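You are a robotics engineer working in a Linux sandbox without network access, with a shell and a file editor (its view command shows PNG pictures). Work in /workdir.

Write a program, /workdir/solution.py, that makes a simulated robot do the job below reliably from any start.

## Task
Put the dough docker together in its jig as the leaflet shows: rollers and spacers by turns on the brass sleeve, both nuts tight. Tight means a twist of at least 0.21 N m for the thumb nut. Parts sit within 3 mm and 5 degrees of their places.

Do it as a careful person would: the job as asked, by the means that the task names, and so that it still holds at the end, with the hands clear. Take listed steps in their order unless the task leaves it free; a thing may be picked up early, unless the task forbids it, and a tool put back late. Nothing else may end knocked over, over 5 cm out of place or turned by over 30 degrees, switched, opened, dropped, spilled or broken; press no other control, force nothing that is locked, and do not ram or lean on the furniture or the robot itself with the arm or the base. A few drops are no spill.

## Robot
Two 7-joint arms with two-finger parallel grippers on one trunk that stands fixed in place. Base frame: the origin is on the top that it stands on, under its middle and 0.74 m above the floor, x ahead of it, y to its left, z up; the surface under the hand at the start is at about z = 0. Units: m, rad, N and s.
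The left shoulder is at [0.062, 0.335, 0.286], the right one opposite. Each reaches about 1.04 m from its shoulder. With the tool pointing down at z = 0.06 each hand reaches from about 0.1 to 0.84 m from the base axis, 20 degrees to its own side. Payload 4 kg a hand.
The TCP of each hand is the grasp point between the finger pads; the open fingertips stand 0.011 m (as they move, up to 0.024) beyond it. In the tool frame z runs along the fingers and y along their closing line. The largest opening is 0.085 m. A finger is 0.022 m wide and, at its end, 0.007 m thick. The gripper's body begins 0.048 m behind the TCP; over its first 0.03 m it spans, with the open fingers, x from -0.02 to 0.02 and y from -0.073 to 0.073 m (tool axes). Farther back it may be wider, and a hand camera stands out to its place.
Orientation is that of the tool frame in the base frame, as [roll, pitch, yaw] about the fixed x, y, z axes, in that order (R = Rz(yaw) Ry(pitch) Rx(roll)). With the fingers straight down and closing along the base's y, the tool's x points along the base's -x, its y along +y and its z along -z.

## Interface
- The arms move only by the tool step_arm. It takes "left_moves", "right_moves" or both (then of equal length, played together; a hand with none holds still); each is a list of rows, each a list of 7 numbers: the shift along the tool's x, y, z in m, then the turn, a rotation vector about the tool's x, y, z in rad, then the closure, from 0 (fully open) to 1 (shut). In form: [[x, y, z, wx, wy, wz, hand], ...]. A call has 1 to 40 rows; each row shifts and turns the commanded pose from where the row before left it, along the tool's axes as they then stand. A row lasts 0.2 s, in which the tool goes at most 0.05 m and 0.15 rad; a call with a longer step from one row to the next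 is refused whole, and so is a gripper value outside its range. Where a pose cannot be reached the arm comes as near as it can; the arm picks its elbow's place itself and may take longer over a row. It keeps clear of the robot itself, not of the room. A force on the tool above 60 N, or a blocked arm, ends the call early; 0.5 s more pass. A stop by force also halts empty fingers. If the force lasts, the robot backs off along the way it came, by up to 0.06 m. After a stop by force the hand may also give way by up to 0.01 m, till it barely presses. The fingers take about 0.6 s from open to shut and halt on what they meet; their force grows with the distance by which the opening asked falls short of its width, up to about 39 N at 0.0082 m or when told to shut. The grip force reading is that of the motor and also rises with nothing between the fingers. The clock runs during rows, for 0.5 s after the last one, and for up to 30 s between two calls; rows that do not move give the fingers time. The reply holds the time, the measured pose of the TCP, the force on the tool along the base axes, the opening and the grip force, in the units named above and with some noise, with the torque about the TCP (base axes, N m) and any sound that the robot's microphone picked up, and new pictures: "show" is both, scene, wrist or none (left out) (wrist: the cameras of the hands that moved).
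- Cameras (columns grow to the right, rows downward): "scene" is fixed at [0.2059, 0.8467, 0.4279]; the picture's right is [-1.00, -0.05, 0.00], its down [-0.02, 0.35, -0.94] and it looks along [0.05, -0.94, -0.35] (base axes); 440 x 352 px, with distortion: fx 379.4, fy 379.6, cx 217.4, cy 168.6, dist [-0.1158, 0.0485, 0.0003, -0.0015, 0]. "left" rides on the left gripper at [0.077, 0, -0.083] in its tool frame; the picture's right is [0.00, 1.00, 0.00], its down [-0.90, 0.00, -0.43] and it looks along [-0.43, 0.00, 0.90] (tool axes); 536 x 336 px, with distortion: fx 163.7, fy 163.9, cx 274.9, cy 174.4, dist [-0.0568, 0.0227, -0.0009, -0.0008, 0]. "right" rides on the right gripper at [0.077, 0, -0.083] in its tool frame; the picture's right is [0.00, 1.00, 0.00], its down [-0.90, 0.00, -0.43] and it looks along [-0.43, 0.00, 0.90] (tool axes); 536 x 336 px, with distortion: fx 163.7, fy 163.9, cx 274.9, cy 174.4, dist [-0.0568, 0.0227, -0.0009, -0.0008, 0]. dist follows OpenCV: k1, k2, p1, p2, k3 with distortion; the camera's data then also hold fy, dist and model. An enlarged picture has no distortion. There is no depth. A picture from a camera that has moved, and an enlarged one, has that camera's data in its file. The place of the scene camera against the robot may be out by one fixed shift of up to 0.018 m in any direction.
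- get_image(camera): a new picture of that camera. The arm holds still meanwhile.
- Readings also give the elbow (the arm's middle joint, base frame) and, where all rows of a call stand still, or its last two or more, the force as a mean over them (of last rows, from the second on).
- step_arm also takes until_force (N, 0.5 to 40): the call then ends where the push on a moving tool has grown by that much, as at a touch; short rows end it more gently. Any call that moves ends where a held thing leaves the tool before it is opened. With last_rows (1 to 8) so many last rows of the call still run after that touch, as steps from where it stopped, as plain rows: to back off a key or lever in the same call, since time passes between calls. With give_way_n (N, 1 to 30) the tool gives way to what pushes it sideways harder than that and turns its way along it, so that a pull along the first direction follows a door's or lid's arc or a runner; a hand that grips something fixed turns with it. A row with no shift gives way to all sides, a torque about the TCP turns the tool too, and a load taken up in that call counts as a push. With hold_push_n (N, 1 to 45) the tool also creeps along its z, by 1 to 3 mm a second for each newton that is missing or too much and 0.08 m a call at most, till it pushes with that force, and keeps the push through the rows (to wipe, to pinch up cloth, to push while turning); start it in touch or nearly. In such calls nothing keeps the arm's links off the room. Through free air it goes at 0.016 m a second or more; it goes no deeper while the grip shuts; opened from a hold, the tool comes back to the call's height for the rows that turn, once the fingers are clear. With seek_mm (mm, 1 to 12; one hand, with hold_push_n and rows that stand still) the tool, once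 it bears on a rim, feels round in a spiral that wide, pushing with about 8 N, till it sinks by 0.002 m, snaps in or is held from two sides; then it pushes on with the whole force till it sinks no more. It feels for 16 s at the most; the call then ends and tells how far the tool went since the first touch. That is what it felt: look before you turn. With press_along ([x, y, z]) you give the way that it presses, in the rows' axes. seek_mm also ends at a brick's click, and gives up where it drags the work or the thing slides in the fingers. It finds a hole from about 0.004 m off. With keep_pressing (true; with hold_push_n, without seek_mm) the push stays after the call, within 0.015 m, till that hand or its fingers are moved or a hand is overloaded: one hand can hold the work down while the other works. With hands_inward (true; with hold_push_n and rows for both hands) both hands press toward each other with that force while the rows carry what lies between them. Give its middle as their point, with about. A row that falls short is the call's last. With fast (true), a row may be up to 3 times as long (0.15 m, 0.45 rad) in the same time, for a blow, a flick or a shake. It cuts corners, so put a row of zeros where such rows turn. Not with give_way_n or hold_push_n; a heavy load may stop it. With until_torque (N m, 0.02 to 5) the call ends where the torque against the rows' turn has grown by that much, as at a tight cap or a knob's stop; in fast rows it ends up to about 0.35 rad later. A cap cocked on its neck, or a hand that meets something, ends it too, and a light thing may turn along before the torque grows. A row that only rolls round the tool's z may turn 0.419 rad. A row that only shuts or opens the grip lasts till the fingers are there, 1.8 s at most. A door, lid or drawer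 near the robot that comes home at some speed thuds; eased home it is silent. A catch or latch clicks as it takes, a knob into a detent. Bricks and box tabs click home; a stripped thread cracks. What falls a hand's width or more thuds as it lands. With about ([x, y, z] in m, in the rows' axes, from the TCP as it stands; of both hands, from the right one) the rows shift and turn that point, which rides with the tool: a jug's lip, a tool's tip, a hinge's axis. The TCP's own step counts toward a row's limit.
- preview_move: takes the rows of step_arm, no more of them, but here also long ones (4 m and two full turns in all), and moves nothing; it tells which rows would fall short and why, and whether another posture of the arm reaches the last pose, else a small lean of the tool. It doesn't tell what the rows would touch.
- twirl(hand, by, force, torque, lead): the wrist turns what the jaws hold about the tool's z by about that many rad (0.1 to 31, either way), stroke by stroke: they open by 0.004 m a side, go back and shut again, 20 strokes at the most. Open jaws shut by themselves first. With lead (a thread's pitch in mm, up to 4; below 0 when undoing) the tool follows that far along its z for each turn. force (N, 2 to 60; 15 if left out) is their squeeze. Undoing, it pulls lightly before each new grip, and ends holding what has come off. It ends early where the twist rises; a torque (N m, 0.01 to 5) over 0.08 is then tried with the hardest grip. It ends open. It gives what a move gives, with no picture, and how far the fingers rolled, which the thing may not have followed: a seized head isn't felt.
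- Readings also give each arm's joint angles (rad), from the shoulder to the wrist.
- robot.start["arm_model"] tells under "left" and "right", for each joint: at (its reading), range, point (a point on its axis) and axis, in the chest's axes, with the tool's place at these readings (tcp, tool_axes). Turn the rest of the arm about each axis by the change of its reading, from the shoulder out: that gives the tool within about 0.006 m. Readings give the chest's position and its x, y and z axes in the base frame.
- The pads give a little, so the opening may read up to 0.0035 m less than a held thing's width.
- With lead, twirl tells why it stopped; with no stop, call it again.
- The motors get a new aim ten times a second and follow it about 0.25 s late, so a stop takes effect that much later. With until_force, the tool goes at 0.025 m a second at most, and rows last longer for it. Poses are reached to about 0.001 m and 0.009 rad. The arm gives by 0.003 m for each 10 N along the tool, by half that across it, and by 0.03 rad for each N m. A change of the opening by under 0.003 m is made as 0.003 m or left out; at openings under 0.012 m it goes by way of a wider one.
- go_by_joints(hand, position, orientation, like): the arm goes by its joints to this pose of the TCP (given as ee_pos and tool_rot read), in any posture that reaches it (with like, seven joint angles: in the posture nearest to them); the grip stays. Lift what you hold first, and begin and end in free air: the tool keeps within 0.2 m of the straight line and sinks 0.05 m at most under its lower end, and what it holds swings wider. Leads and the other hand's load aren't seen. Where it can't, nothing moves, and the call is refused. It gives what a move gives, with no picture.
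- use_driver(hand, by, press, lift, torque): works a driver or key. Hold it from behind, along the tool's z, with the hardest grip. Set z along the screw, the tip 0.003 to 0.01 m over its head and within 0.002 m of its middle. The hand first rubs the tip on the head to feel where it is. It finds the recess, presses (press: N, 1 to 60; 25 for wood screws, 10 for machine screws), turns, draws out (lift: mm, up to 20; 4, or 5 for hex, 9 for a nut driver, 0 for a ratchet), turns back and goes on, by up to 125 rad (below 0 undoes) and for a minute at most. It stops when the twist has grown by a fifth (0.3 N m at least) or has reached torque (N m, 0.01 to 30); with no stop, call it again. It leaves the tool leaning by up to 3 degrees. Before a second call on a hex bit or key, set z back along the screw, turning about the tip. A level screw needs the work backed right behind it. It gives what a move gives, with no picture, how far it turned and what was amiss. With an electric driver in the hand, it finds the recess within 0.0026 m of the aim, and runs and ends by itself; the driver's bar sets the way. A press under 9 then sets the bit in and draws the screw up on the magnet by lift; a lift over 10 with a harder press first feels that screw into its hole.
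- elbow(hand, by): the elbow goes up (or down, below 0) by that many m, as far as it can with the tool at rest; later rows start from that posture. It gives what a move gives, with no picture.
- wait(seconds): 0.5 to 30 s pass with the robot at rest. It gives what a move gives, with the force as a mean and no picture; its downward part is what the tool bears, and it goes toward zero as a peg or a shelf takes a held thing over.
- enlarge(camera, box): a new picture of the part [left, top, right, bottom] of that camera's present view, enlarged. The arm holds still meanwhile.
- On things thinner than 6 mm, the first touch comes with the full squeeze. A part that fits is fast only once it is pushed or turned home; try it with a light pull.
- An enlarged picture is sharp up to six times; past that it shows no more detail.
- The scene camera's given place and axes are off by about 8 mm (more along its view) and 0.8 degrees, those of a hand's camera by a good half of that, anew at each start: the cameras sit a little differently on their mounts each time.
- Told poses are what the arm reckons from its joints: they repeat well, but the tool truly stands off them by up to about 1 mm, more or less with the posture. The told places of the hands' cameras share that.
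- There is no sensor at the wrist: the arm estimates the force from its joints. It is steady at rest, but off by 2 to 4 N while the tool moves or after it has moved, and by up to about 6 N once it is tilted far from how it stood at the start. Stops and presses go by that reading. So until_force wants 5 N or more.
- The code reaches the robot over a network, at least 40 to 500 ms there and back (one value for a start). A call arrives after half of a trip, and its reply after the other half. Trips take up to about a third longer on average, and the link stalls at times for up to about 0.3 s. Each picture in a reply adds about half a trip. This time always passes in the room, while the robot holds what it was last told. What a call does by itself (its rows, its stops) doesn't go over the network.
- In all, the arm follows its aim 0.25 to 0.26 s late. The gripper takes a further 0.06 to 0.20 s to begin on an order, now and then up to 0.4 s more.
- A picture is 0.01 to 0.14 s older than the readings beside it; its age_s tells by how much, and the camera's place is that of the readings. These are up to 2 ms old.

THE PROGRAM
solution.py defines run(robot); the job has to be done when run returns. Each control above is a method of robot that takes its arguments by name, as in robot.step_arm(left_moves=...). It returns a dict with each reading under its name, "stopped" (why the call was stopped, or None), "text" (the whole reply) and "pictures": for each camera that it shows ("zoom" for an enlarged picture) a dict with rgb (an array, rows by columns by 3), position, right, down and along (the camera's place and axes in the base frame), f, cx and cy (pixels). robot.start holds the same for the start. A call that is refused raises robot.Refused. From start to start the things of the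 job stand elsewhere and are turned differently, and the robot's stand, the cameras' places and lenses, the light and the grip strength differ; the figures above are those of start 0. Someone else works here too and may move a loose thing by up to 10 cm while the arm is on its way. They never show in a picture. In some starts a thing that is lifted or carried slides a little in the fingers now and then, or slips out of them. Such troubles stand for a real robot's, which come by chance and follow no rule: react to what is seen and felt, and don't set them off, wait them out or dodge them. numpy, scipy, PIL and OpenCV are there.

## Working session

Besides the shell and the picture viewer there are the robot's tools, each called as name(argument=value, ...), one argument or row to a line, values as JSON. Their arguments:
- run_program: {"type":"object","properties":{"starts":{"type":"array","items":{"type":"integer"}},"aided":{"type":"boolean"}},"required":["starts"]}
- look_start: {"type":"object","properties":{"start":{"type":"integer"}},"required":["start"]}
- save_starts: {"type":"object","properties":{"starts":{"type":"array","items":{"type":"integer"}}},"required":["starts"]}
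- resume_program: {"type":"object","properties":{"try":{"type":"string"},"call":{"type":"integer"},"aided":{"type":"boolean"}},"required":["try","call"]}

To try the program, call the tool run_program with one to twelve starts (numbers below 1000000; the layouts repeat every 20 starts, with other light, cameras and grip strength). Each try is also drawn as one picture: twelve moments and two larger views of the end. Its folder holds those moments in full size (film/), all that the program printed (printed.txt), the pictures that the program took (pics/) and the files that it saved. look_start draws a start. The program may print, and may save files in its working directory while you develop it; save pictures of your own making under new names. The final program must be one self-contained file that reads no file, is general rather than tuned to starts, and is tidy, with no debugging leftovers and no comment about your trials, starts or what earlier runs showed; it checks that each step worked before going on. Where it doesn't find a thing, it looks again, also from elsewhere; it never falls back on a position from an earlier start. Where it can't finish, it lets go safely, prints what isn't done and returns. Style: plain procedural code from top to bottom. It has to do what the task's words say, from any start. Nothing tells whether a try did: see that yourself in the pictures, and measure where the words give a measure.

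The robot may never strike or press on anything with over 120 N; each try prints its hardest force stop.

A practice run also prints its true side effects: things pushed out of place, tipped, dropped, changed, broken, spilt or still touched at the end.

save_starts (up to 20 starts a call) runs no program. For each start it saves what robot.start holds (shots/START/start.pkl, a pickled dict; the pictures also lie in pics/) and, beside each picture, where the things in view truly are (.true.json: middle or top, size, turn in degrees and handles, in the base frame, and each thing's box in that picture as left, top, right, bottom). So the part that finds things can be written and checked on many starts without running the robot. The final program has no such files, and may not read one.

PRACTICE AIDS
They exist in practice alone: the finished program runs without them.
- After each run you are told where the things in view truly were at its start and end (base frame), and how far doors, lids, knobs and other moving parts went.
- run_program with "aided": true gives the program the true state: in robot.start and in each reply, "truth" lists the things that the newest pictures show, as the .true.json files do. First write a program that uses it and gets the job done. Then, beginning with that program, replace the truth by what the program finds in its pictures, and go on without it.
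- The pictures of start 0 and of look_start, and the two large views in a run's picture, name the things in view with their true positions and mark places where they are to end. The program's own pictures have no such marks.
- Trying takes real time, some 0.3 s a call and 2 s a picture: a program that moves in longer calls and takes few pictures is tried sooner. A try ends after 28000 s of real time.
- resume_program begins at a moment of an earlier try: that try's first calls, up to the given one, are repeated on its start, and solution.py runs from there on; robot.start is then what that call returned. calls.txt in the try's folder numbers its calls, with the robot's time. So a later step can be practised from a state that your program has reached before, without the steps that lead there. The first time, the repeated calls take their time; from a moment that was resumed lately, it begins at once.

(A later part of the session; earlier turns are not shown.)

```bash
cd /workdir && ./build.sh && wc -l solution.py && cat build.sh && cat src/1_head.py
```

```text
1710 lines
1710 solution.py
#!/bin/bash
cd /workdir; python3 - "$@" <<'P'
import glob,sys
t='\n\n\n'.join(open(f).read().strip('\n') for f in sorted(glob.glob('src/*.py'))+sys.argv[1:])+'\n'
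open('solution.py','w').write(t); compile(t,'solution.py','exec'); print(t.count('\n'),'lines')
P
"""Puts the dough docker together in its jig, in the order of the leaflet.

The hand cameras find the jig, the parts and what stands in the way, and are calibrated on the jig.
Each part is looked at before it is taken, measured in the fingers, threaded on under a force limit
and looked at again in its place. Lengths are in metres, angles in radians; a pose is (place, axes).
"""
from contextlib import suppress
from itertools import product
from types import SimpleNamespace as Record

import cv2
import numpy as np
from scipy.optimize import minimize
from scipy.spatial import cKDTree
from scipy.spatial.transform import Rotation

X, Y, Z = np.eye(3)
DOWN = np.diag([-1.0, 1.0, -1.0])
HANDS = ("right", "left")

# The robot.
UPPER_ARM, FOREARM, WRIST_TO_TCP = 0.4208, 0.3143, 0.3095
WIDEST, HALF_PAD = 0.0853, 0.011
CAMERA_SEAT = np.array([0.0767, 0.0, -0.0832])
TRAVEL_HEIGHT, HOVER = 0.33, 0.06

# The robot's mast leans back from a foot and a bracket; here as columns: x, top, radius.
MAST = ((0.0, 0.06, 0.048), (0.04, 0.1, 0.03), (-0.05, 0.1, 0.03), (-0.025, 0.25, 0.016), (-0.06, 0.4, 0.018), (-0.11, 0.8, 0.02))

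# The frame in its jig. The jig's x runs from the wooden grip's post to the rollers' post.
POST_X, POST_RADIUS, JIG_HALF = 0.055, 0.004, (0.105, 0.045)
JIG_TOP, FRAME_TOP, SLEEVE_TOP, PLATE_TOP, POST_TOP = 0.012, 0.017, 0.109, 0.114, 0.126
BOARD_TOP, PLATE_REST = 0.008, 0.018

# The nuts need 0.21 N m; more is asked of the wrist, whose reading of the twist is rough.
THREAD_PITCH_MM, SNUG, TIGHT = 1.25, 0.26, 0.42

# The parts, each about its own z: radius, half its height, radius of the bore, width between the pads,
# how far below its top the fingertips go, and the least and most area of its patch in a picture.
SHAPES = {
    "sleeve": Record(radius=0.007, half=0.046, bore=0.0045, width=0.014, depth=0.030, patch=(1.2e-4, 4e-3)),
    "roller": Record(radius=0.0171, half=0.005, bore=0.0075, width=0.054, depth=0.0085, patch=(7e-4, 4e-3)),
    "spacer": Record(radius=0.0139, half=0.005, bore=0.0075, width=0.028, depth=0.008, patch=(1.8e-4, 1.4e-3)),
    "grip": Record(radius=0.0139, half=0.046, bore=0.0045, width=0.028, depth=0.030, patch=(4e-4, 7e-3)),
    "plate": Record(radius=0.016, half=0.0025, bore=0.0045, width=0.032, depth=0.008, patch=(2.5e-3, 9e-3)),
    "nut": Record(radius=0.0145, half=0.005, bore=0.0042, width=0.030, depth=0.0095, patch=(2e-4, 1.6e-3)),
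}
TUBES, RINGS = ("sleeve", "grip"), ("spacer", "nut")
PIN_STEP, PIN_REACH = np.pi / 6, 0.028
CHAMFER, RIDGE, COLLAR, COLLAR_RADIUS = 0.001, 0.0005, 0.004, 0.0085

# How well an outline agrees with a picture of the thing itself.
LIKELY, SURE = 0.6, 0.68

# What the program knows at any moment; begin() fills it.
S = Record()


class Stuck(Exception):
    """The job cannot go on."""


class Slipped(Exception):
    """A part has left the fingers."""


# ---------------------------------------------------------------- geometry

def unit(v):
    return v / np.linalg.norm(v, axis=-1, keepdims=True)


def apart(a, b):
    return float(np.linalg.norm(np.subtract(a, b)))


def rot(vector):
    return cv2.Rodrigues(np.asarray(vector, float))[0]


def turn_between(R0, R1):
    """The rotation vector from R0 to R1, in the axes of R0."""
    return Rotation.from_matrix(R0.T @ R1).as_rotvec()


def swing(a, b):
    """The least rotation that lays direction a on direction b."""
    across = np.cross(a, b)
    return rot(across / (np.linalg.norm(across) + 1e-12) * np.arctan2(np.linalg.norm(across), a @ b))


def heading(v):
    return np.arctan2(v[1], v[0])


def bearing(angle):
    return np.array([np.cos(angle), np.sin(angle), 0.0])


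def wrapped(angle, period=2 * np.pi):
    return (angle + period / 2) % period - period / 2


def at_height(p, z):
    return np.array([p[0], p[1], z])


def grid(step, *reaches):
    """Shifts a step apart that go either way along each of these vectors, as far as it is long."""
    counts = [round(np.linalg.norm(reach) / step) for reach in reaches]
    return np.array(list(product(*[np.linspace(-1, 1, 2 * count + 1) for count in counts]))) @ np.array(reaches)


def thing(kind, p, R=np.eye(3)):
    return Record(kind=kind, p=np.array(p, float), R=np.array(R), score=0.0, clutter=np.zeros((0, 4)))


def upright(part):
    return abs(part.R[2, 2]) > 0.9


def underside(kind):
    """How far a part reaches below its middle; the nut has a collar under its knurled head."""
    return SHAPES[kind].half + (COLLAR if kind == "nut" else 0.0)


def resting_height(kind, R):
    """How high a part's middle is above what it rests on."""
    shape, up = SHAPES[kind], R[2, 2]
    return max(shape.half * abs(up) + shape.radius * np.hypot(R[0, 2], R[1, 2]), underside(kind) * up)


def changed(part, by):
    """The part shifted by the first three numbers, and tilted about x and y by the other two."""
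    return thing(part.kind, part.p + by[:3], rot([*by[3:], 0.0]) @ part.R)


def turned_over(part):
    return thing(part.kind, part.p, part.R @ rot(np.pi * Y))


def ends_of(part):
    reach = POST_X * part.R[:, 0] if part.kind == "plate" else SHAPES[part.kind].half * part.R[:, 2]
    return [part.p + reach, part.p - reach]


def in_base(held, pose):
    return thing(held.kind, pose[0] + pose[1] @ held.p, pose[1] @ held.R)


def on_jig(x, z):
    return at_height(S.jig.p + x * S.jig.R[:, 0], z)
```

```bash
cd /workdir && ls src && wc -l src/* && cat src/7_job.py
```

```text
1_head.py
2_arm.py
3_see.py
4_find.py
5_plan.py
6_look.py
7_job.py
  152 src/1_head.py
  247 src/2_arm.py
  255 src/3_see.py
  270 src/4_find.py
  237 src/5_plan.py
  247 src/6_look.py
  290 src/7_job.py
 1698 total
# ---------------------------------------------------------------- the job

def begin(robot):
    vars(S).clear()
    S.robot, S.now = robot, dict(robot.start)
    S.arms = {hand: read_arm(hand) for hand in HANDS}
    S.aim = {hand: tool(hand) for hand in HANDS}
    S.asked = {hand: WIDEST for hand in HANDS}
    S.lenses = robot.start["pictures"]
    S.mount = {hand: tool(hand)[1].T @ camera_axes(S.lenses[hand]) for hand in HANDS}
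    S.mount_error = {hand: np.zeros(6) for hand in HANDS}
    S.skew = {hand: camera_skew(hand, S.lenses[hand]) for hand in HANDS}
    S.busy, S.held, S.calibrated, S.wood = None, {}, {}, {}
    S.jig, S.room = None, np.zeros((0, 4))
    S.docker = [(x, POST_TOP + 0.002, POST_RADIUS + 0.002) for x in (POST_X, -POST_X)]
    S.parts, S.failed, S.bare, S.missed, S.wanted = [], [], [], [], set(SHAPES)


def leaflet():
    """The steps: the part, where along the frame and how high its middle ends, and how it is turned."""
    steps = [("sleeve", POST_X, (FRAME_TOP + SLEEVE_TOP) / 2, 0.0)]
    for k in range(9):
        steps.append(("spacer" if k % 2 else "roller", POST_X, FRAME_TOP + 0.01 * k + 0.005, (k % 4 == 2) * PIN_STEP / 2))
    steps += [("grip", -POST_X, (FRAME_TOP + SLEEVE_TOP) / 2, 0.0), ("plate", 0.0, (SLEEVE_TOP + PLATE_TOP) / 2, 0.0)]
    steps += [("nut", x, PLATE_TOP + underside("nut"), 0.0) for x in (POST_X, -POST_X)]
    return [Record(kind=kind, x=x, z=z, turn=turn) for kind, x, z, turn in steps]


def feel_down(hand, pose, guarded, force):
    """Goes down to a pose, and over the last stretch stops at a touch."""
    if move(hand, [(pose[0] + guarded * Z, pose[1])]):
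        move(hand, [pose], step=0.02, until_force=force)


def grasp(way, part):
    """Goes down from above the part and grips it; tells whether it is in the fingers."""
    hand, (p, R) = way.hand, way.poses[1]
    set_fingers(hand, way.width)
    feel_down(hand, (p, R), 0.035 if part.kind in TUBES and upright(part) else 0.02, 6)
    short = tool(hand)[0] - p
    if np.linalg.norm(short) < 0.003:
        set_fingers(hand, 0.0)
        if holding(hand, part.kind):
            S.held[hand] = thing(part.kind, way.held.p - short[2] * R[2], way.held.R)
            move(hand, [(p + 0.025 * Z, R)], step=0.01, until_force=20)
            if tool(hand)[0][2] > p[2] + 0.018:
                forget(part)
                return True
            del S.held[hand]
        set_fingers(hand, way.width)
    move(hand, way.poses[:1])
    open_wide(hand)
    return False


def slide_clear(part):
    """Slides a part that cannot be gripped where it lies a little way, with the fingertips on top of it."""
    way = go(lambda refused: plan_sliding(part, refused))
    if way:
        hand, (p, R) = way.hand, way.poses[1]
        set_fingers(hand, 0.0)
        feel_down(hand, (p - 0.01 * Z, R), 0.03, 5)
        if S.now["stopped"] and abs(tool(hand)[0][2] - p[2]) < 0.009:
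            move(hand, [shifted(hand, way.poses[2][0] - p)], step=0.003, hold_push_n=6, press_along=(-R[2]).tolist())
        rise(hand)


def take(step):
    """Finds the step's part, looks at it from close by and grips it; returns the hand if it is ready to place it."""
    part, refused = find(step.kind), []
    glanced, examined, looks, misses = False, None, 0, 0
    while len(refused) < 14 and misses < 3:
        way = plan_grasp(part, step, refused, 0.8 + 1.5 * looks)
        if way is None:
            break
        hand, near = way.hand, close_by(way)
        if not (near or go_high(way)):
            refused.append(way)
            continue
        if examined != hand or not near and looks < 3:
            examined = None
            open_wide(hand)
        if not glanced:
            glanced = True
            look_over(hand, part.p, part.kind)
            if all(other is not part for other in S.parts):
                part.score = 0.0
                break
        elif not go_low(way):
            refused.append(way)
        elif examined is None:
            examined, looks = hand, looks + 1
            if looks > 8 or not examine(hand, part):
                part.score = 0.0
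                break
        elif not grasp(way, part):
            examined, misses = None, misses + 1
            refused.append(way)
        elif to_be_righted(part):
            set_down(hand)
            return None
        else:
            return hand
    if part.score >= SURE and not (part.kind in TUBES and upright(part)):
        slide_clear(part)
    forget(part)
    S.failed.append(part)
    S.missed = [at_height(part.p, 0)]
    return None


def let_go(hand):
    """Opens the fingers a little and lifts them clear."""
    set_fingers(hand, SHAPES[S.held.pop(hand).kind].width + 0.012)
    if tool(hand)[0][2] < 0.25:
        move(hand, [overhead(hand, S.aim[hand], S.aim[hand][0][2] + 0.045)], step=0.02)


def bottom_of_held(hand):
    return in_base(S.held[hand], tool(hand)).p[2] - underside(S.held[hand].kind)


def threaded(hand, step):
    """Whether the held part is so low that its post must be passing through it."""
    return bottom_of_held(hand) < {"nut": POST_TOP - 0.0017, "plate": SLEEVE_TOP + 0.003}.get(step.kind, SLEEVE_TOP - 0.007)


def feel_for_bore(hand):
    """Circles the held part on the rim that it has met, until it slips over it."""
    call("step_arm", **{hand + "_moves": rows_along(hand, [S.aim[hand]] * 2, 1.0)},
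         hold_push_n=8, seek_mm=4, press_along=(-tool(hand)[1][2]).tolist())
    S.aim[hand] = tool(hand)
    check_hold(hand)


def jiggle(hand):
    """Presses lightly while going to and fro, so that a bore that has caught on its post's shoulder slips past it."""
    sides = [side * axis for axis in S.jig.R.T[1::-1] for side in (0.0025, -0.0025, 0.0)]
    move(hand, [shifted(hand, side) for side in sides], step=0.001, hold_push_n=10, press_along=(-tool(hand)[1][2]).tolist())
    S.aim[hand] = tool(hand)


def lower_onto_post(hand, step):
    """Brings the held part down over its post; tells whether it went on."""
    blind = []
    for attempt in range(4):
        way = go(lambda refused: plan_placing(hand, S.held[hand], step, refused + blind))
        if way is None:
            return False
        measure_in_hand(hand)
        if step.kind == "plate":
            find_posts(hand, (POST_X, -POST_X))
        elif not find_posts(hand, (step.x,)):
            blind.append(way)
            if len(blind) == 3:
                raise Stuck("the post is not standing where it was")
            continue
        held = S.held[hand]
        clear = carrying(held, on_jig(step.x, POST_TOP + 0.018 + underside(step.kind)), way.yaw)
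        end = carrying(held, on_jig(step.x, lowest_hold(held, step) - 0.0005), way.yaw)
        if not move(hand, [clear], step=0.015):
            continue
        move(hand, [end], step=0.02, until_force=8)
        if attempt and not threaded(hand, step):
            feel_for_bore(hand)
            move(hand, [(at_height(S.aim[hand][0], end[0][2]), end[1])], step=0.02, until_force=8)
        if step.kind == "plate" and SLEEVE_TOP + 0.001 < bottom_of_held(hand) < PLATE_TOP + 0.002:
            jiggle(hand)
        missed_thread = step.kind == "nut" and bottom_of_held(hand) < PLATE_TOP + 0.002
        if threaded(hand, step) and not missed_thread:
            return True
        move(hand, [(at_height(S.aim[hand][0], clear[0][2]), clear[1])], step=0.015)
        if missed_thread:
            S.held[hand] = turned_over(held)
            return False
    return False


def set_down(hand):
    """Puts the held part on a bare spot, or failing that on what is below it, and lets go."""
    with suppress(Slipped):
        way = go(lambda refused: plan_setting_down(hand, S.held[hand], refused))
        if way:
            measure_in_hand(hand)
            p, R = carrying(S.held[hand], *way.place)
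            feel_down(hand, (p - 0.004 * Z, R), 0.02, 5)
        else:
            move(hand, [(at_height(S.aim[hand][0], 0.02), S.aim[hand][1])], until_force=6)
    S.missed = [at_height(tool(hand)[0], 0)]
    let_go(hand)


def press_down(hand, step):
    """Pushes a part that hangs on its post down with the fingertips."""
    width = 2 * SHAPES[step.kind].bore + 0.003
    lowest = max(step.z + SHAPES[step.kind].half + fingertip(width), POST_TOP - 0.042)
    way = go(lambda refused: plan_over_post(hand, step.x, [0.2, lowest], refused))
    if way:
        set_fingers(hand, width)
        move(hand, way.poses[1:], step=0.02, until_force=12)
        jiggle(hand)
        move(hand, way.poses[:1])
        open_wide(hand)


def turn_nut(hand, place, angle, torque):
    """Sets the open fingers squarely round the nut and turns it on; tells whether the twist rose to the torque."""
    R = S.aim[hand][1]
    move(hand, [(place, swing(R[:, 2], -Z) @ R)], until_force=6)
    reply = call("twirl", hand=hand, by=angle, force=15, torque=torque, lead=THREAD_PITCH_MM)
    S.aim[hand] = tool(hand)
    return "rose to the torque" in (reply["stopped"] or "")


def screw_on(hand, step, above):
    """Runs the nut that sits on its post down the thread and tightens it; tells whether it is tight."""
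    home = step.z + SHAPES["nut"].half - SHAPES["nut"].depth + fingertip(SHAPES["nut"].width)
    height = home + max(above, 0.0)
    if not go(lambda refused: plan_over_post(hand, step.x, [0.185, height, home], refused, wrist_room=1.5)):
        return False
    set_fingers(hand, 0.042)
    for _ in range(6):
        if turn_nut(hand, on_jig(step.x, height), 12.0, SNUG) or S.now["stopped"]:
            break
        height = max(home, height - 12.0 / (2 * np.pi) * THREAD_PITCH_MM / 1000)
    reached = [turn_nut(hand, on_jig(step.x, home), 1.6, TIGHT) for _ in range(2)]
    tight = any(reached) or turn_nut(hand, on_jig(step.x, home), 1.6, SNUG)
    set_fingers(hand, 0.045)
    move(hand, [shifted(hand, 0.04 * Z)])
    return tight


def put_on(step):
    """Fetches the step's part and puts it on its post; returns the hand and how far above its place the part is."""
    for _ in range(18):
        try:
            hand = take(step)
            felt = hand is not None and lower_onto_post(hand, step)
            if hand and not felt:
                set_down(hand)
            if not felt:
                continue
        except Slipped:
            hand, felt = S.busy, False
        left_at = at_height(tool(hand)[0], 0)
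        let_go(hand)
        above = height_on_post(hand, step) if apart(left_at, on_jig(step.x, 0)) < 0.08 else None
        if above is not None or felt:
            return hand, 0.007 if above is None else above
        S.missed = [left_at]
    raise Stuck(f"the {step.kind} could not be brought to its post")


def do_step(step):
    """Puts the step's part on, and presses or screws it home."""
    hand, above = put_on(step)
    tight = step.kind != "nut"
    for _ in range(3):
        if tight and (above is None or above < 0.003):
            return
        if step.kind == "nut":
            tight = screw_on(hand, step, above or 0.0)
        else:
            press_down(hand, step)
        above = height_on_post(hand, step)
        if above is None and not tight:
            S.missed = [on_jig(step.x, 0)]
            hand, above = put_on(step)
    if not tight or (above or 0.0) >= 0.004:
        raise Stuck(f"the {step.kind} did not go home")


def run(robot):
    begin(robot)
    steps = leaflet()
    try:
        survey()
        while steps:
            S.wanted = {step.kind for step in steps}
            S.parts = [part for part in S.parts if part.kind in S.wanted]
            do_step(steps[0])
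            done = steps.pop(0)
            shape = SHAPES[done.kind]
            S.docker.append((done.x, done.z + shape.half, PIN_REACH if done.kind == "roller" else shape.radius + 0.002))
    except (Stuck, robot.Refused) as trouble:
        print(f"Stopped: {trouble}. Not done: {', '.join(step.kind for step in steps)}.")
    for hand in HANDS:
        if hand in S.held:
            set_down(hand)
        rise(hand)
```

```bash
cd /workdir && cat src/2_arm.py src/5_plan.py
```

```text
# ---------------------------------------------------------------- the arms

def call(control, **arguments):
    reply = getattr(S.robot, control)(**arguments)
    S.now.update(reply)
    return reply


def tool(hand):
    return np.array(S.now[hand + "_ee_pos"]), Rotation.from_euler("xyz", S.now[hand + "_tool_rot"]).as_matrix()


def joints(hand):
    return np.array(S.now[hand + "_joint angles"])


def opening(hand):
    return S.now[hand + "_gripper_width"]


def fingertip(width):
    """How far the fingertips stand beyond the TCP; they swing on a link."""
    return np.sqrt(0.05715 ** 2 - (width / 2 - 0.0049) ** 2) - 0.032


def read_arm(hand):
    """The shoulder's place, the joints' senses and the tool's axes with all joints at zero."""
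    model = S.robot.start["arm_model"][hand]
    R, senses = np.eye(3), []
    for angle, axis in zip(model["at"], np.array(model["axis"])):
        senses.append(np.sign((R @ axis).sum()))
        R = R @ rot(-angle * axis)
    shoulder = at_height(model["point"][0], model["point"][1][2]) + S.robot.start["chest position"]
    return Record(shoulder=shoulder, senses=np.array(senses), axes=R @ np.array(model["tool_axes"]).T,
                  limits=np.array(model["range"]), roll=np.sign(np.dot(model["axis"][6], model["tool_axes"][2])))


def zyz(R):
    return np.array([np.arctan2(R[1, 2], R[0, 2]), np.arccos(np.clip(R[2, 2], -1, 1)), np.arctan2(R[2, 1], -R[2, 0])])


def posture(hand, pose, swivel=0.0, like=None):
    """Joint angles, elbow and wrist for a pose, with the elbow up; None if the arm cannot take it.

    Shoulder and wrist can each be set in two ways; the one nearer to like, or to a plain posture, is taken.
    """
    arm, (p, R) = S.arms[hand], pose
    wrist = p - WRIST_TO_TCP * R[:, 2]
    span = apart(wrist, arm.shoulder)
    if not 0.255 < span < 0.724:
        return None
    out = (wrist - arm.shoulder) / span
    hinge = rot(swivel * out) @ unit(np.array([-out[1], out[0], 0.0]))
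    lift = np.arccos((UPPER_ARM ** 2 + span ** 2 - FOREARM ** 2) / (2 * UPPER_ARM * span))
    bend = np.arccos((span ** 2 - UPPER_ARM ** 2 - FOREARM ** 2) / (2 * UPPER_ARM * FOREARM))
    along = rot(-lift * hinge) @ out
    upper = np.c_[np.cross(hinge, along), hinge, along]
    angles = np.r_[zyz(upper), bend, zyz((upper @ rot(bend * Y)).T @ R @ arm.axes.T)]
    like = np.array([heading(out), 0.5, 0, bend, 0, 1.5, 0]) if like is None else like.angles * arm.senses
    for group, compared in ((slice(0, 3), 3), (slice(4, 7), 2)):
        twins = angles[group], wrapped(angles[group] * [1, -1, 1] + [np.pi, 0, np.pi])
        angles[group] = min(twins, key=lambda twin: apart(twin[:compared], like[group][:compared]))
    angles *= arm.senses
    room = np.minimum(angles - arm.limits[:, 0], arm.limits[:, 1] - angles)
    if room[[0, 1, 2, 4, 6]].min() < 0.15 or room[5] < 0.06 or abs(angles[5]) < 0.2:
        return None
    return Record(angles=angles, elbow=arm.shoulder + UPPER_ARM * along, wrist=wrist, span=span)


def pose_of(hand, angles):
    """The tool's pose in a posture."""
    arm = S.arms[hand]
    q = angles * arm.senses
    upper = Rotation.from_euler("ZYZ", q[:3]).as_matrix()
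    fore = upper @ rot(q[3] * Y)
    R = fore @ Rotation.from_euler("ZYZ", q[4:]).as_matrix() @ arm.axes
    return arm.shoulder + UPPER_ARM * upper[:, 2] + FOREARM * fore[:, 2] + WRIST_TO_TCP * R[:, 2], R


def rows_along(hand, poses, step):
    """The rows of step_arm that lead from the commanded pose through these poses."""
    (p, R), rows = S.aim[hand], []
    closure = float(np.clip(1 - S.asked[hand] / WIDEST, 0, 1))
    for p1, R1 in poses:
        turn = turn_between(R, R1)
        count = int(np.ceil(max(apart(p, p1) / step, np.linalg.norm(turn) / 0.1, 1)))
        for k in range(count):
            rows.append([*((R @ rot(turn * k / count)).T @ (p1 - p) / count), *(turn / count), closure])
        p, R = p1, R1
    return np.array(rows).tolist()


def holding(hand, kind):
    """Whether the fingers stand as far apart as such a part is wide."""
    return abs(opening(hand) - SHAPES[kind].width + 0.001) < 0.0055


def check_hold(hand):
    if hand in S.held and ("left the tool" in (S.now["stopped"] or "") or not holding(hand, S.held[hand].kind)):
        raise Slipped


def move(hand, poses, step=0.03, **options):
    """Moves on straight lines through the poses and comes to rest; tells whether the tool got there."""
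    rows = rows_along(hand, poses + poses[-1:], step)
    for first in range(0, len(rows), 40):
        stopped = call("step_arm", **{hand + "_moves": rows[first:first + 40]}, **options)["stopped"]
        if stopped:
            break
    p, R = tool(hand)
    arrived = not stopped and apart(p, poses[-1][0]) < 0.003 and np.linalg.norm(turn_between(R, poses[-1][1])) < 0.03
    S.aim[hand] = (poses[-1][0] + 0.2 * (p - poses[-1][0]), poses[-1][1]) if arrived else (p, R)
    check_hold(hand)
    return arrived


def shifted(hand, by):
    return S.aim[hand][0] + by, S.aim[hand][1]


def would_arrive(hand, poses):
    return "fall short" not in S.robot.preview_move(**{hand + "_moves": rows_along(hand, poses, 0.1)})["text"]


def set_fingers(hand, width):
    S.asked[hand] = width
    call("step_arm", **{hand + "_moves": rows_along(hand, [S.aim[hand]] * 3, 1.0)})


def swing_to(hand, pose, angles, halvings=2):
    """Goes by the joints from one high pose to another, in stages if need be; tells whether the tool got there."""
    try:
        call("go_by_joints", hand=hand, position=pose[0].tolist(), like=angles.tolist(),
             orientation=Rotation.from_matrix(pose[1]).as_euler("xyz").tolist())
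    except S.robot.Refused:
        between = (joints(hand) + angles) / 2
        halfway = pose_of(hand, between)
        halfway = overhead(hand, halfway, 0.38 + WRIST_TO_TCP * max(0.0, halfway[1][2, 2] + 0.2))
        return halvings > 0 and swing_to(hand, halfway, between, halvings - 1) and swing_to(hand, pose, angles, halvings - 1)
    arrived = not S.now["stopped"] and apart(tool(hand)[0], pose[0]) < 0.003
    S.aim[hand] = pose if arrived else tool(hand)
    check_hold(hand)
    return arrived


def overhead(hand, pose, height):
    """The pose at this height above the given one, drawn in as far as the arm's reach needs."""
    p, R = at_height(pose[0], max(height, pose[0][2])), pose[1]
    out = p - WRIST_TO_TCP * R[:, 2] - S.arms[hand].shoulder
    level = np.hypot(out[0], out[1])
    return p - at_height(out, 0) * max(0.0, 1 - np.sqrt(0.70 ** 2 - out[2] ** 2) / level), R


def other_hand(hand):
    return HANDS[1 - HANDS.index(hand)]


def travel_height(kind=None):
    return TRAVEL_HEIGHT + (0.04 if kind in TUBES else 0.0)


def ways_out(hand):
    """Poses from which a blocked hand may rise: farther from the robot, straighter, or with its wrist unwound."""
    p, R = S.aim[hand]
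    away = unit(at_height(p - min(robot_columns()[:, :3], key=lambda column: apart(column[:2], p[:2])), 0))
    straighter = swing(R[:, 2], unit(R[:, 2] - Z)) @ R
    unwound = straighter @ rot(-0.2 * joints(hand)[6] * S.arms[hand].roll * Z)
    balls, columns = np.vstack(hand_hull(opening(hand))), tall_things()
    poses = [(p + reach * away, axes) for reach in (0.0, 0.03, 0.06) for axes in (R, straighter, unwound)]
    return [pose for pose in poses if gap(balls, pose, columns) >= min(gap(balls, (p, R), columns), 0.01)]


def rise(hand):
    """Lifts the hand, straight up at first, to the height at which it travels; tells whether it is up there."""
    height = travel_height(S.held[hand].kind if hand in S.held else None)
    for attempt in range(3):
        if tool(hand)[0][2] > height - 0.015:
            break
        paths = []
        for start in ways_out(hand) if attempt else [S.aim[hand]]:
            low = overhead(hand, start, min(start[0][2] + HOVER, height))
            paths.append([start, low, overhead(hand, low, height)])
        move(hand, next((path for path in paths[:-1] if would_arrive(hand, path)), paths[-1]))
    return tool(hand)[0][2] > height - 0.015


def park(hand, places):
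    """Puts the hand high up beside its own shoulder; farther out if the other hand is at a place near that."""
    shoulder = S.arms[hand].shoulder
    crowded = any(apart(place[:2], shoulder[:2]) < 0.3 for place in places)
    angle, reach, height = (1.0, 0.50, 0.38) if crowded else (1.15, 0.36, 0.42)
    place = at_height(shoulder + reach * bearing(angle * np.sign(shoulder[1])), height)
    if apart(tool(hand)[0], place) > 0.02 and rise(hand):
        poses = [(place, rot(yaw * Z) @ DOWN) for yaw in np.arange(0, 2 * np.pi, 0.3)]
        options = [(pose, bent.angles) for pose in poses for bent in [posture(hand, pose)] if bent]
        for pose, angles in sorted(options, key=lambda option: apart(option[1], joints(hand)))[::6]:
            if swing_to(hand, pose, angles):
                return


def close_by(way):
    """Whether the tool is low and near enough to go straight to the first pose of a planned way."""
    off = S.aim[way.hand][0] - way.poses[0][0]
    return (way.hand == S.busy and np.hypot(off[0], off[1]) < 0.045 and -0.045 < off[2] < 0.07
            and apart(way.angles[1], joints(way.hand)) < 0.9)


def go_high(way):
    """Goes to the top of a planned way; tells whether the tool got there."""
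    hand = way.hand
    park(other_hand(hand), [way.top[0], tool(hand)[0]])
    S.busy, S.jig = hand, S.calibrated.get(hand, S.jig)
    there = apart(S.aim[hand][0], way.top[0]) < 0.02 and apart(way.angles[0], joints(hand)) < 0.15
    return there or rise(hand) and swing_to(hand, way.top, way.angles[0])


def go_low(way):
    """Goes on to the first low pose of a planned way, if the arm can follow all of the way."""
    lead = [] if close_by(way) else [overhead(way.hand, way.poses[0], way.poses[0][0][2] + HOVER)]
    return would_arrive(way.hand, lead + way.poses) and move(way.hand, lead + way.poses[:1])


def carry_across(way):
    """Carries the held part to the first pose of a planned way just above the posts, if that is clear."""
    hand, (p0, R0), (p1, R1) = way.hand, S.aim[way.hand], way.poses[0]
    turn, height = turn_between(R0, R1), max(p1[2] + 0.022, 0.19)
    if np.linalg.norm(turn) > 2.3 or abs(way.angles[1] - joints(hand))[4:].max() > 2.4:
        return False
    level = [(at_height(p0 + k * (p1 - p0), height), R0 @ rot(k * turn)) for k in np.linspace(0, 1, 15)]
    balls = np.vstack([*hand_hull(way.width), np.c_[ends_of(S.held[hand]), [PIN_REACH] * 2]])
    poses = [level[0], level[0], level[-1], level[-1]]
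    awkward = sum(posture(hand, pose) is None for pose in level)
    return (awkward < 5 and min(gap(balls, pose, tall_things()) for pose in level) > 0.006
            and would_arrive(hand, poses + way.poses) and move(hand, poses + way.poses[:1]))


def go(plan):
    """Goes to the first low pose of the best open way that plan gives; returns that way, or None."""
    refused = []
    while len(refused) < 6:
        way = plan(refused)
        if way is None or way.hand in S.held and not close_by(way) and carry_across(way):
            return way
        if (close_by(way) or go_high(way)) and go_low(way):
            return way
        refused.append(way)
    return None
# ---------------------------------------------------------------- planning

def hand_hull(width):
    """Balls (x, y, z, radius) that cover the fingers, and balls that cover the rest of the hand."""
    tip, half = fingertip(width), width / 2
    fingers = [[x, s * (half + radius), tip - back, radius] for s in (1, -1) for x in (-0.0075, 0, 0.0075)
               for back, radius in ((0.0035, 0.0035), (0.012, 0.0045), (0.024, 0.006))]
    body = [[0, s * y, z, radius] for s in (1, -1) for y, z, radius in
            ((half + 0.012, tip - 0.043, 0.015), (0.04 + 0.3 * half, -0.052, 0.02), (0.045, -0.078, 0.024))]
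    body += [[0, 0, -0.072, 0.024], [0.024, 0, -0.094, 0.02], [-0.024, 0, -0.094, 0.02], [0, 0, -0.11, 0.042],
             [0, 0, -0.15, 0.045], [0, 0, -0.18, 0.065], [0, 0, -0.24, 0.05], [0, 0, -WRIST_TO_TCP, 0.055],
             [0.082, 0, -0.092, 0.028], [0.055, 0, -0.115, 0.028]]
    return np.array(fingers), np.array(body)


def gap(balls, pose, columns):
    """The least room between balls that ride with a pose and upright columns (x, y, top, radius)."""
    centres = pose[0] + balls[:, :3] @ pose[1].T
    room = centres[:, 2] - balls[:, 3]
    if len(columns):
        beside = np.hypot(centres[:, :1] - columns[:, 0], centres[:, 1:2] - columns[:, 1]) - columns[:, 3]
        above = centres[:, 2:] - columns[:, 2]
        outside = np.hypot(np.maximum(beside, 0), np.maximum(above, 0)) + np.minimum(np.maximum(beside, above), 0)
        room = np.minimum(room, outside.min(1) - balls[:, 3])
    return room.min()


def robot_columns():
    """Columns for the arms' feet, and for the mast between them."""
    feet = [[*S.arms[hand].shoulder[:2], 0.3, 0.05] for hand in HANDS]
    return np.array(feet + [[x, 0.0, top, radius] for x, top, radius in MAST])


def tall_things(part=None, post=None):
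    """Columns for all that stands in the way, but for the part to be taken or the post to be served."""
    columns = list(robot_columns())
    columns += [[*on_jig(x, 0)[:2], top, radius] for x, top, radius in S.docker if S.jig and x != post]
    for other in S.parts:
        if other is not part and other.kind in TUBES and upright(other):
            columns.append([*other.p[:2], other.p[2] + SHAPES[other.kind].half, SHAPES[other.kind].radius + 0.004])
    return np.vstack([columns, S.room])


def plan_way(hand, poses, width, columns, height=TRAVEL_HEIGHT, wrist_room=0.0):
    """A way from overhead through the poses, with the arm's postures and a cost; None if there is none."""
    columns = columns[np.hypot(*(columns[:, :2] - poses[0][0][:2]).T) < 0.45]
    top = overhead(hand, poses[0], height)
    for swivel in (0, 0.35, -0.35, 0.7, -0.7):
        bents = []
        for pose in poses[::-1] + [top]:
            bents.insert(0, posture(hand, pose, swivel, *bents[:1]))
            if bents[0] is None:
                break
        if bents[0] and abs(np.diff([bent.angles for bent in bents], axis=0)).max() < 1.3:
            break
    else:
        return None
    if abs(bents[-1].angles[6]) > S.arms[hand].limits[6, 1] - wrist_room:
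        return None
    fingers, body = hand_hull(width)
    passed = poses + [(poses[0][0] + k * (top[0] - poses[0][0]), top[1]) for k in (0.25, 0.5, 1.0)]
    forearm = np.c_[np.linspace(bents[-1].wrist, bents[-1].elbow, 5), np.full(5, 0.05)]
    room = min([gap(body, pose, columns) for pose in passed] + [gap(forearm, (0 * Z, np.eye(3)), columns)])
    if room < 0.003 or min(gap(fingers, pose, columns) for pose in passed) < -0.0005:
        return None
    cost = (abs(swivel) + 40 * max(0.0, 0.035 - room) + 0.25 * apart(bents[1].angles, joints(hand))
            + 20 * max(0.0, 0.28 - bents[-1].span, bents[-1].span - 0.70) + 2 * max(0.0, 0.45 - abs(bents[-1].angles[5]))
            + max(0.0, abs(bents[-1].angles[6]) - 2.4))
    return Record(hand=hand, top=top, poses=poses, angles=[bent.angles for bent in bents], cost=cost, width=width)


def was_refused(hand, R, refused):
    return any(way.hand == hand and np.linalg.norm(turn_between(way.top[1], R)) < 0.45 for way in refused)


def cheapest(ways):
    return min((way for way in ways if way), key=lambda way: way.cost, default=None)


def carrying(held, centre, yaw, tilt=0.0):
    """The tool's pose that has the held part at this place, upright or tilted about the closing line."""
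    R = rot(yaw * Z) @ rot(tilt * Y) @ held.R.T
    return centre - R @ held.p, R


def lowest_hold(held, step):
    """How low the part's middle can be brought on its post before the post's tip meets the palm."""
    return max(step.z, POST_TOP + 0.006 - (0.048 + held.p[2]))


def aside_pose(held, step, yaw):
    """The pose from which the camera sees both the held part and the post."""
    p, R = carrying(held, on_jig(step.x, POST_TOP + 0.018 + underside(held.kind)), yaw)
    forward = unit(at_height(np.cross(R[:, 1], -Z), 0))
    return p - (0.032 * R[:, 1] if held.kind == "plate" else (0.018 + SHAPES[held.kind].width / 2) * forward), R


def plan_placing(hand, held, step, refused=()):
    """The best way to bring a held part onto its post."""
    period = {"plate": np.pi, "roller": PIN_STEP}.get(held.kind, np.pi / 8)
    columns, ways = tall_things(post=step.x), []
    for yaw in heading(S.jig.R[:, 0]) + step.turn + np.arange(0, 2 * np.pi - 0.01, period):
        poses = [aside_pose(held, step, yaw), carrying(held, on_jig(step.x, lowest_hold(held, step)), yaw)]
        if not was_refused(hand, poses[0][1], refused):
            way = plan_way(hand, poses, SHAPES[held.kind].width + 0.012, columns, travel_height(held.kind))
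            if way:
                way.yaw = yaw
                ways.append(way)
    return cheapest(ways)


def plan_over_post(hand, x, heights, refused=(), wrist_room=0.0):
    """The best way for an empty hand to point straight down at a post, through these heights."""
    columns = tall_things(post=x)
    turns = [rot(yaw * Z) @ DOWN for yaw in heading(-tool(hand)[1][:, 0]) + np.arange(0, 2 * np.pi, np.pi / 8)]
    return cheapest(plan_way(hand, [(on_jig(x, z), R) for z in heights], 0.05, columns, wrist_room=wrist_room)
                    for R in turns if not was_refused(hand, R, refused))


def plan_setting_down(hand, held, refused=()):
    """The best way to put a held part on a bare spot of the top, as nearly upright as the hand can turn it."""
    columns, ways, width = tall_things(), [], SHAPES[held.kind].width + 0.012
    taken = [(S.jig.p, 0.15)] + [(part.p, 0.08) for part in S.parts] + [(column, 0.18) for column in robot_columns()]
    spots = [spot for spot in S.bare if all(apart(place[:2], spot[:2]) > reach for place, reach in taken)]
    for tilt in np.radians((0, 20, 40, 70, 80, 90, 180) if held.kind in RINGS else (0, 90)):
        above = (resting_height(held.kind, rot(tilt * Y)) + 0.003) * Z
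        if gap(hand_hull(width)[1], carrying(held, above, 0.0, tilt), []) < 0.003:
            continue
        for spot in sorted(spots, key=lambda spot: apart(spot, S.jig.p))[:30:2]:
            square = cheapest(plan_way(hand, [(spot + 0.025 * Z, rot(yaw * Z) @ DOWN)], width, columns) for yaw in (0, 2, 4))
            for yaw in np.arange(0, 2 * np.pi, np.pi / 4) if square else ():
                p, R = carrying(held, spot + above, yaw, tilt)
                way = not was_refused(hand, R, refused) and plan_way(hand, [(p + HOVER * Z, R), (p, R)], width, columns)
                if way:
                    way.cost += square.cost
                    way.place = spot + above, yaw, tilt
                    ways.append(way)
        if ways:
            break
    return cheapest(ways)


def plan_sliding(part, refused):
    """The best way for shut fingertips to press on a lying part and slide it to where it has more room."""
    columns, reach = tall_things(part=part), SHAPES[part.kind].width / 2 + 0.012

    def crowding(shift):
        room = min((np.hypot(*(columns[:, :2] - (end + shift)[:2]).T) - columns[:, 3]).min() for end in ends_of(part))
        covered = np.hypot(*(part.clutter[:, :2] - (part.p + shift)[:2]).T) < reach
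        return part.clutter[covered, 2].sum() - 200 * min(room - reach, 0.02)

    shift = min((0.04 * bearing(heading(S.jig.R[:, 0]) + k * np.pi / 4) for k in range(8)), key=crowding)
    for lean in (0.0, 0.35, 0.6):
        ways = []
        for hand, yaw in product(S.calibrated, np.arange(0, 2 * np.pi, np.pi / 8)):
            R = rot(yaw * Z) @ DOWN @ rot(-lean * Y)
            top = part.p + resting_height(part.kind, part.R) * Z - R @ [HALF_PAD * (lean > 0), 0, fingertip(0.0)]
            if not was_refused(hand, R, refused):
                ways.append(plan_way(hand, [(top + 2 * HOVER * Z, R), (top, R), (top + shift, R)], 0.0, columns))
        if any(ways):
            break
    return cheapest(ways)


def hold(kind, lean, depth, over):
    """The part's pose in the tool's axes for a grasp that leans by this angle about the closing line.

    The fingers' farthest corners are depth below the part's top, and over beyond its axis.
    """
    shape = SHAPES[kind]
    R = rot(-lean * Y) @ DOWN
    sideways = -R[:, 0] * (np.sign(lean) or 1.0)
    tip = (R[:, 2] * (shape.half - depth + HALF_PAD * abs(np.sin(lean)))
           + sideways * (over - HALF_PAD * abs(np.cos(lean))))
    return thing(kind, fingertip(shape.width) * Z - tip, R)


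def holds(part):
    """The ways to hold a part, each with a cost; a nut on its head is taken from the side, to turn it over."""
    shape = SHAPES[part.kind]
    if part.R[2, 2] < -0.5:
        return [(0.1 * (65 - lean), turned_over(hold(part.kind, np.radians(lean), 0.0085, 0.012))) for lean in (65, 57, 50)]
    if part.R[2, 2] > 0.5:
        leans = (0, 6, -6) if part.kind == "roller" else (0, 10, -10, 20, -20, 30, 40)
        depth = min(shape.depth, part.p[2] + shape.half - 0.0015) if upright(part) else shape.depth
        return [(0.05 * abs(lean) + 0.3 * (lean < 0), hold(part.kind, np.radians(lean), depth,
                 HALF_PAD + 0.009 * abs(np.sin(np.radians(lean))))) for lean in leans]
    depths = (0.035, 0.05, 0.06) if part.kind in TUBES else (shape.depth + 0.004,)
    return [(0.03 * abs(lean + 50) + 10 * depth, hold(part.kind, np.radians(lean), depth, min(0.010, shape.radius - 0.0015)))
            for lean in (-50, -40, -60, -30, -70) for depth in depths]


def stances(part):
    """The part's axes for each direction from which the fingers may close on it."""
    if part.kind == "plate":
        return [part.R @ rot(turn * Z) for turn in (0, np.pi)]
    if part.kind == "roller":
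        return [part.R @ rot((k + 0.5) * PIN_STEP * Z) for k in range(12)]
    ends = (1, -1) if abs(part.R[2, 2]) <= 0.5 and part.kind != "nut" else (1,)
    axes = []
    for axis in [end * part.R[:, 2] for end in ends]:
        level = unit(np.cross(Z, axis) + 1e-9 * Y)
        axes += [np.c_[np.cross(level, axis), level, axis] @ rot(k * np.pi / 12 * Z) for k in range(24)]
    return axes


def to_be_righted(part):
    """A ring needs a square hold to go on its post, so one that does not lie flat is first laid so."""
    return part.kind in RINGS and part.R[2, 2] < 0.98


def plan_grasp(part, step, refused, changeover):
    """The best way to take a part, with a hand and a hold that can also bring it where it is to go.

    changeover is the cost of taking it with the hand that is not at work.
    """
    columns, best = tall_things(part=part), None
    width, wide_open = SHAPES[part.kind].width + 0.014, np.vstack(hand_hull(WIDEST))
    for (extra, held), hand in product(holds(part), S.calibrated):
        extra += changeover * (hand != S.busy)
        if best and extra > best.cost:
            continue
        ways = []
        for axes in stances(part):
            R = axes @ held.R.T
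            p = part.p - R @ held.p
            if R[2, 2] < -0.4 and abs(R[2, 1]) < 0.45 and not was_refused(hand, R, refused):
                way = plan_way(hand, [(p + HOVER * Z, R), (p, R)], width, columns)
                if way and gap(wide_open, way.poses[0], columns) > 0.002:
                    way.cost += extra + 3 * abs(R[2, 1]) + 300 * max(0.0, 0.001 - gap(hand_hull(width)[0], (p, R), part.clutter))
                    way.held = thing(part.kind, held.p, held.R @ rot((part.kind == "roller") * PIN_STEP / 2 * Z))
                    ways.append(way)
        way = cheapest(ways)
        if way and (best is None or way.cost < best.cost):
            if plan_setting_down(hand, way.held) if to_be_righted(part) else plan_placing(hand, way.held, step):
                best = way
    return best
```

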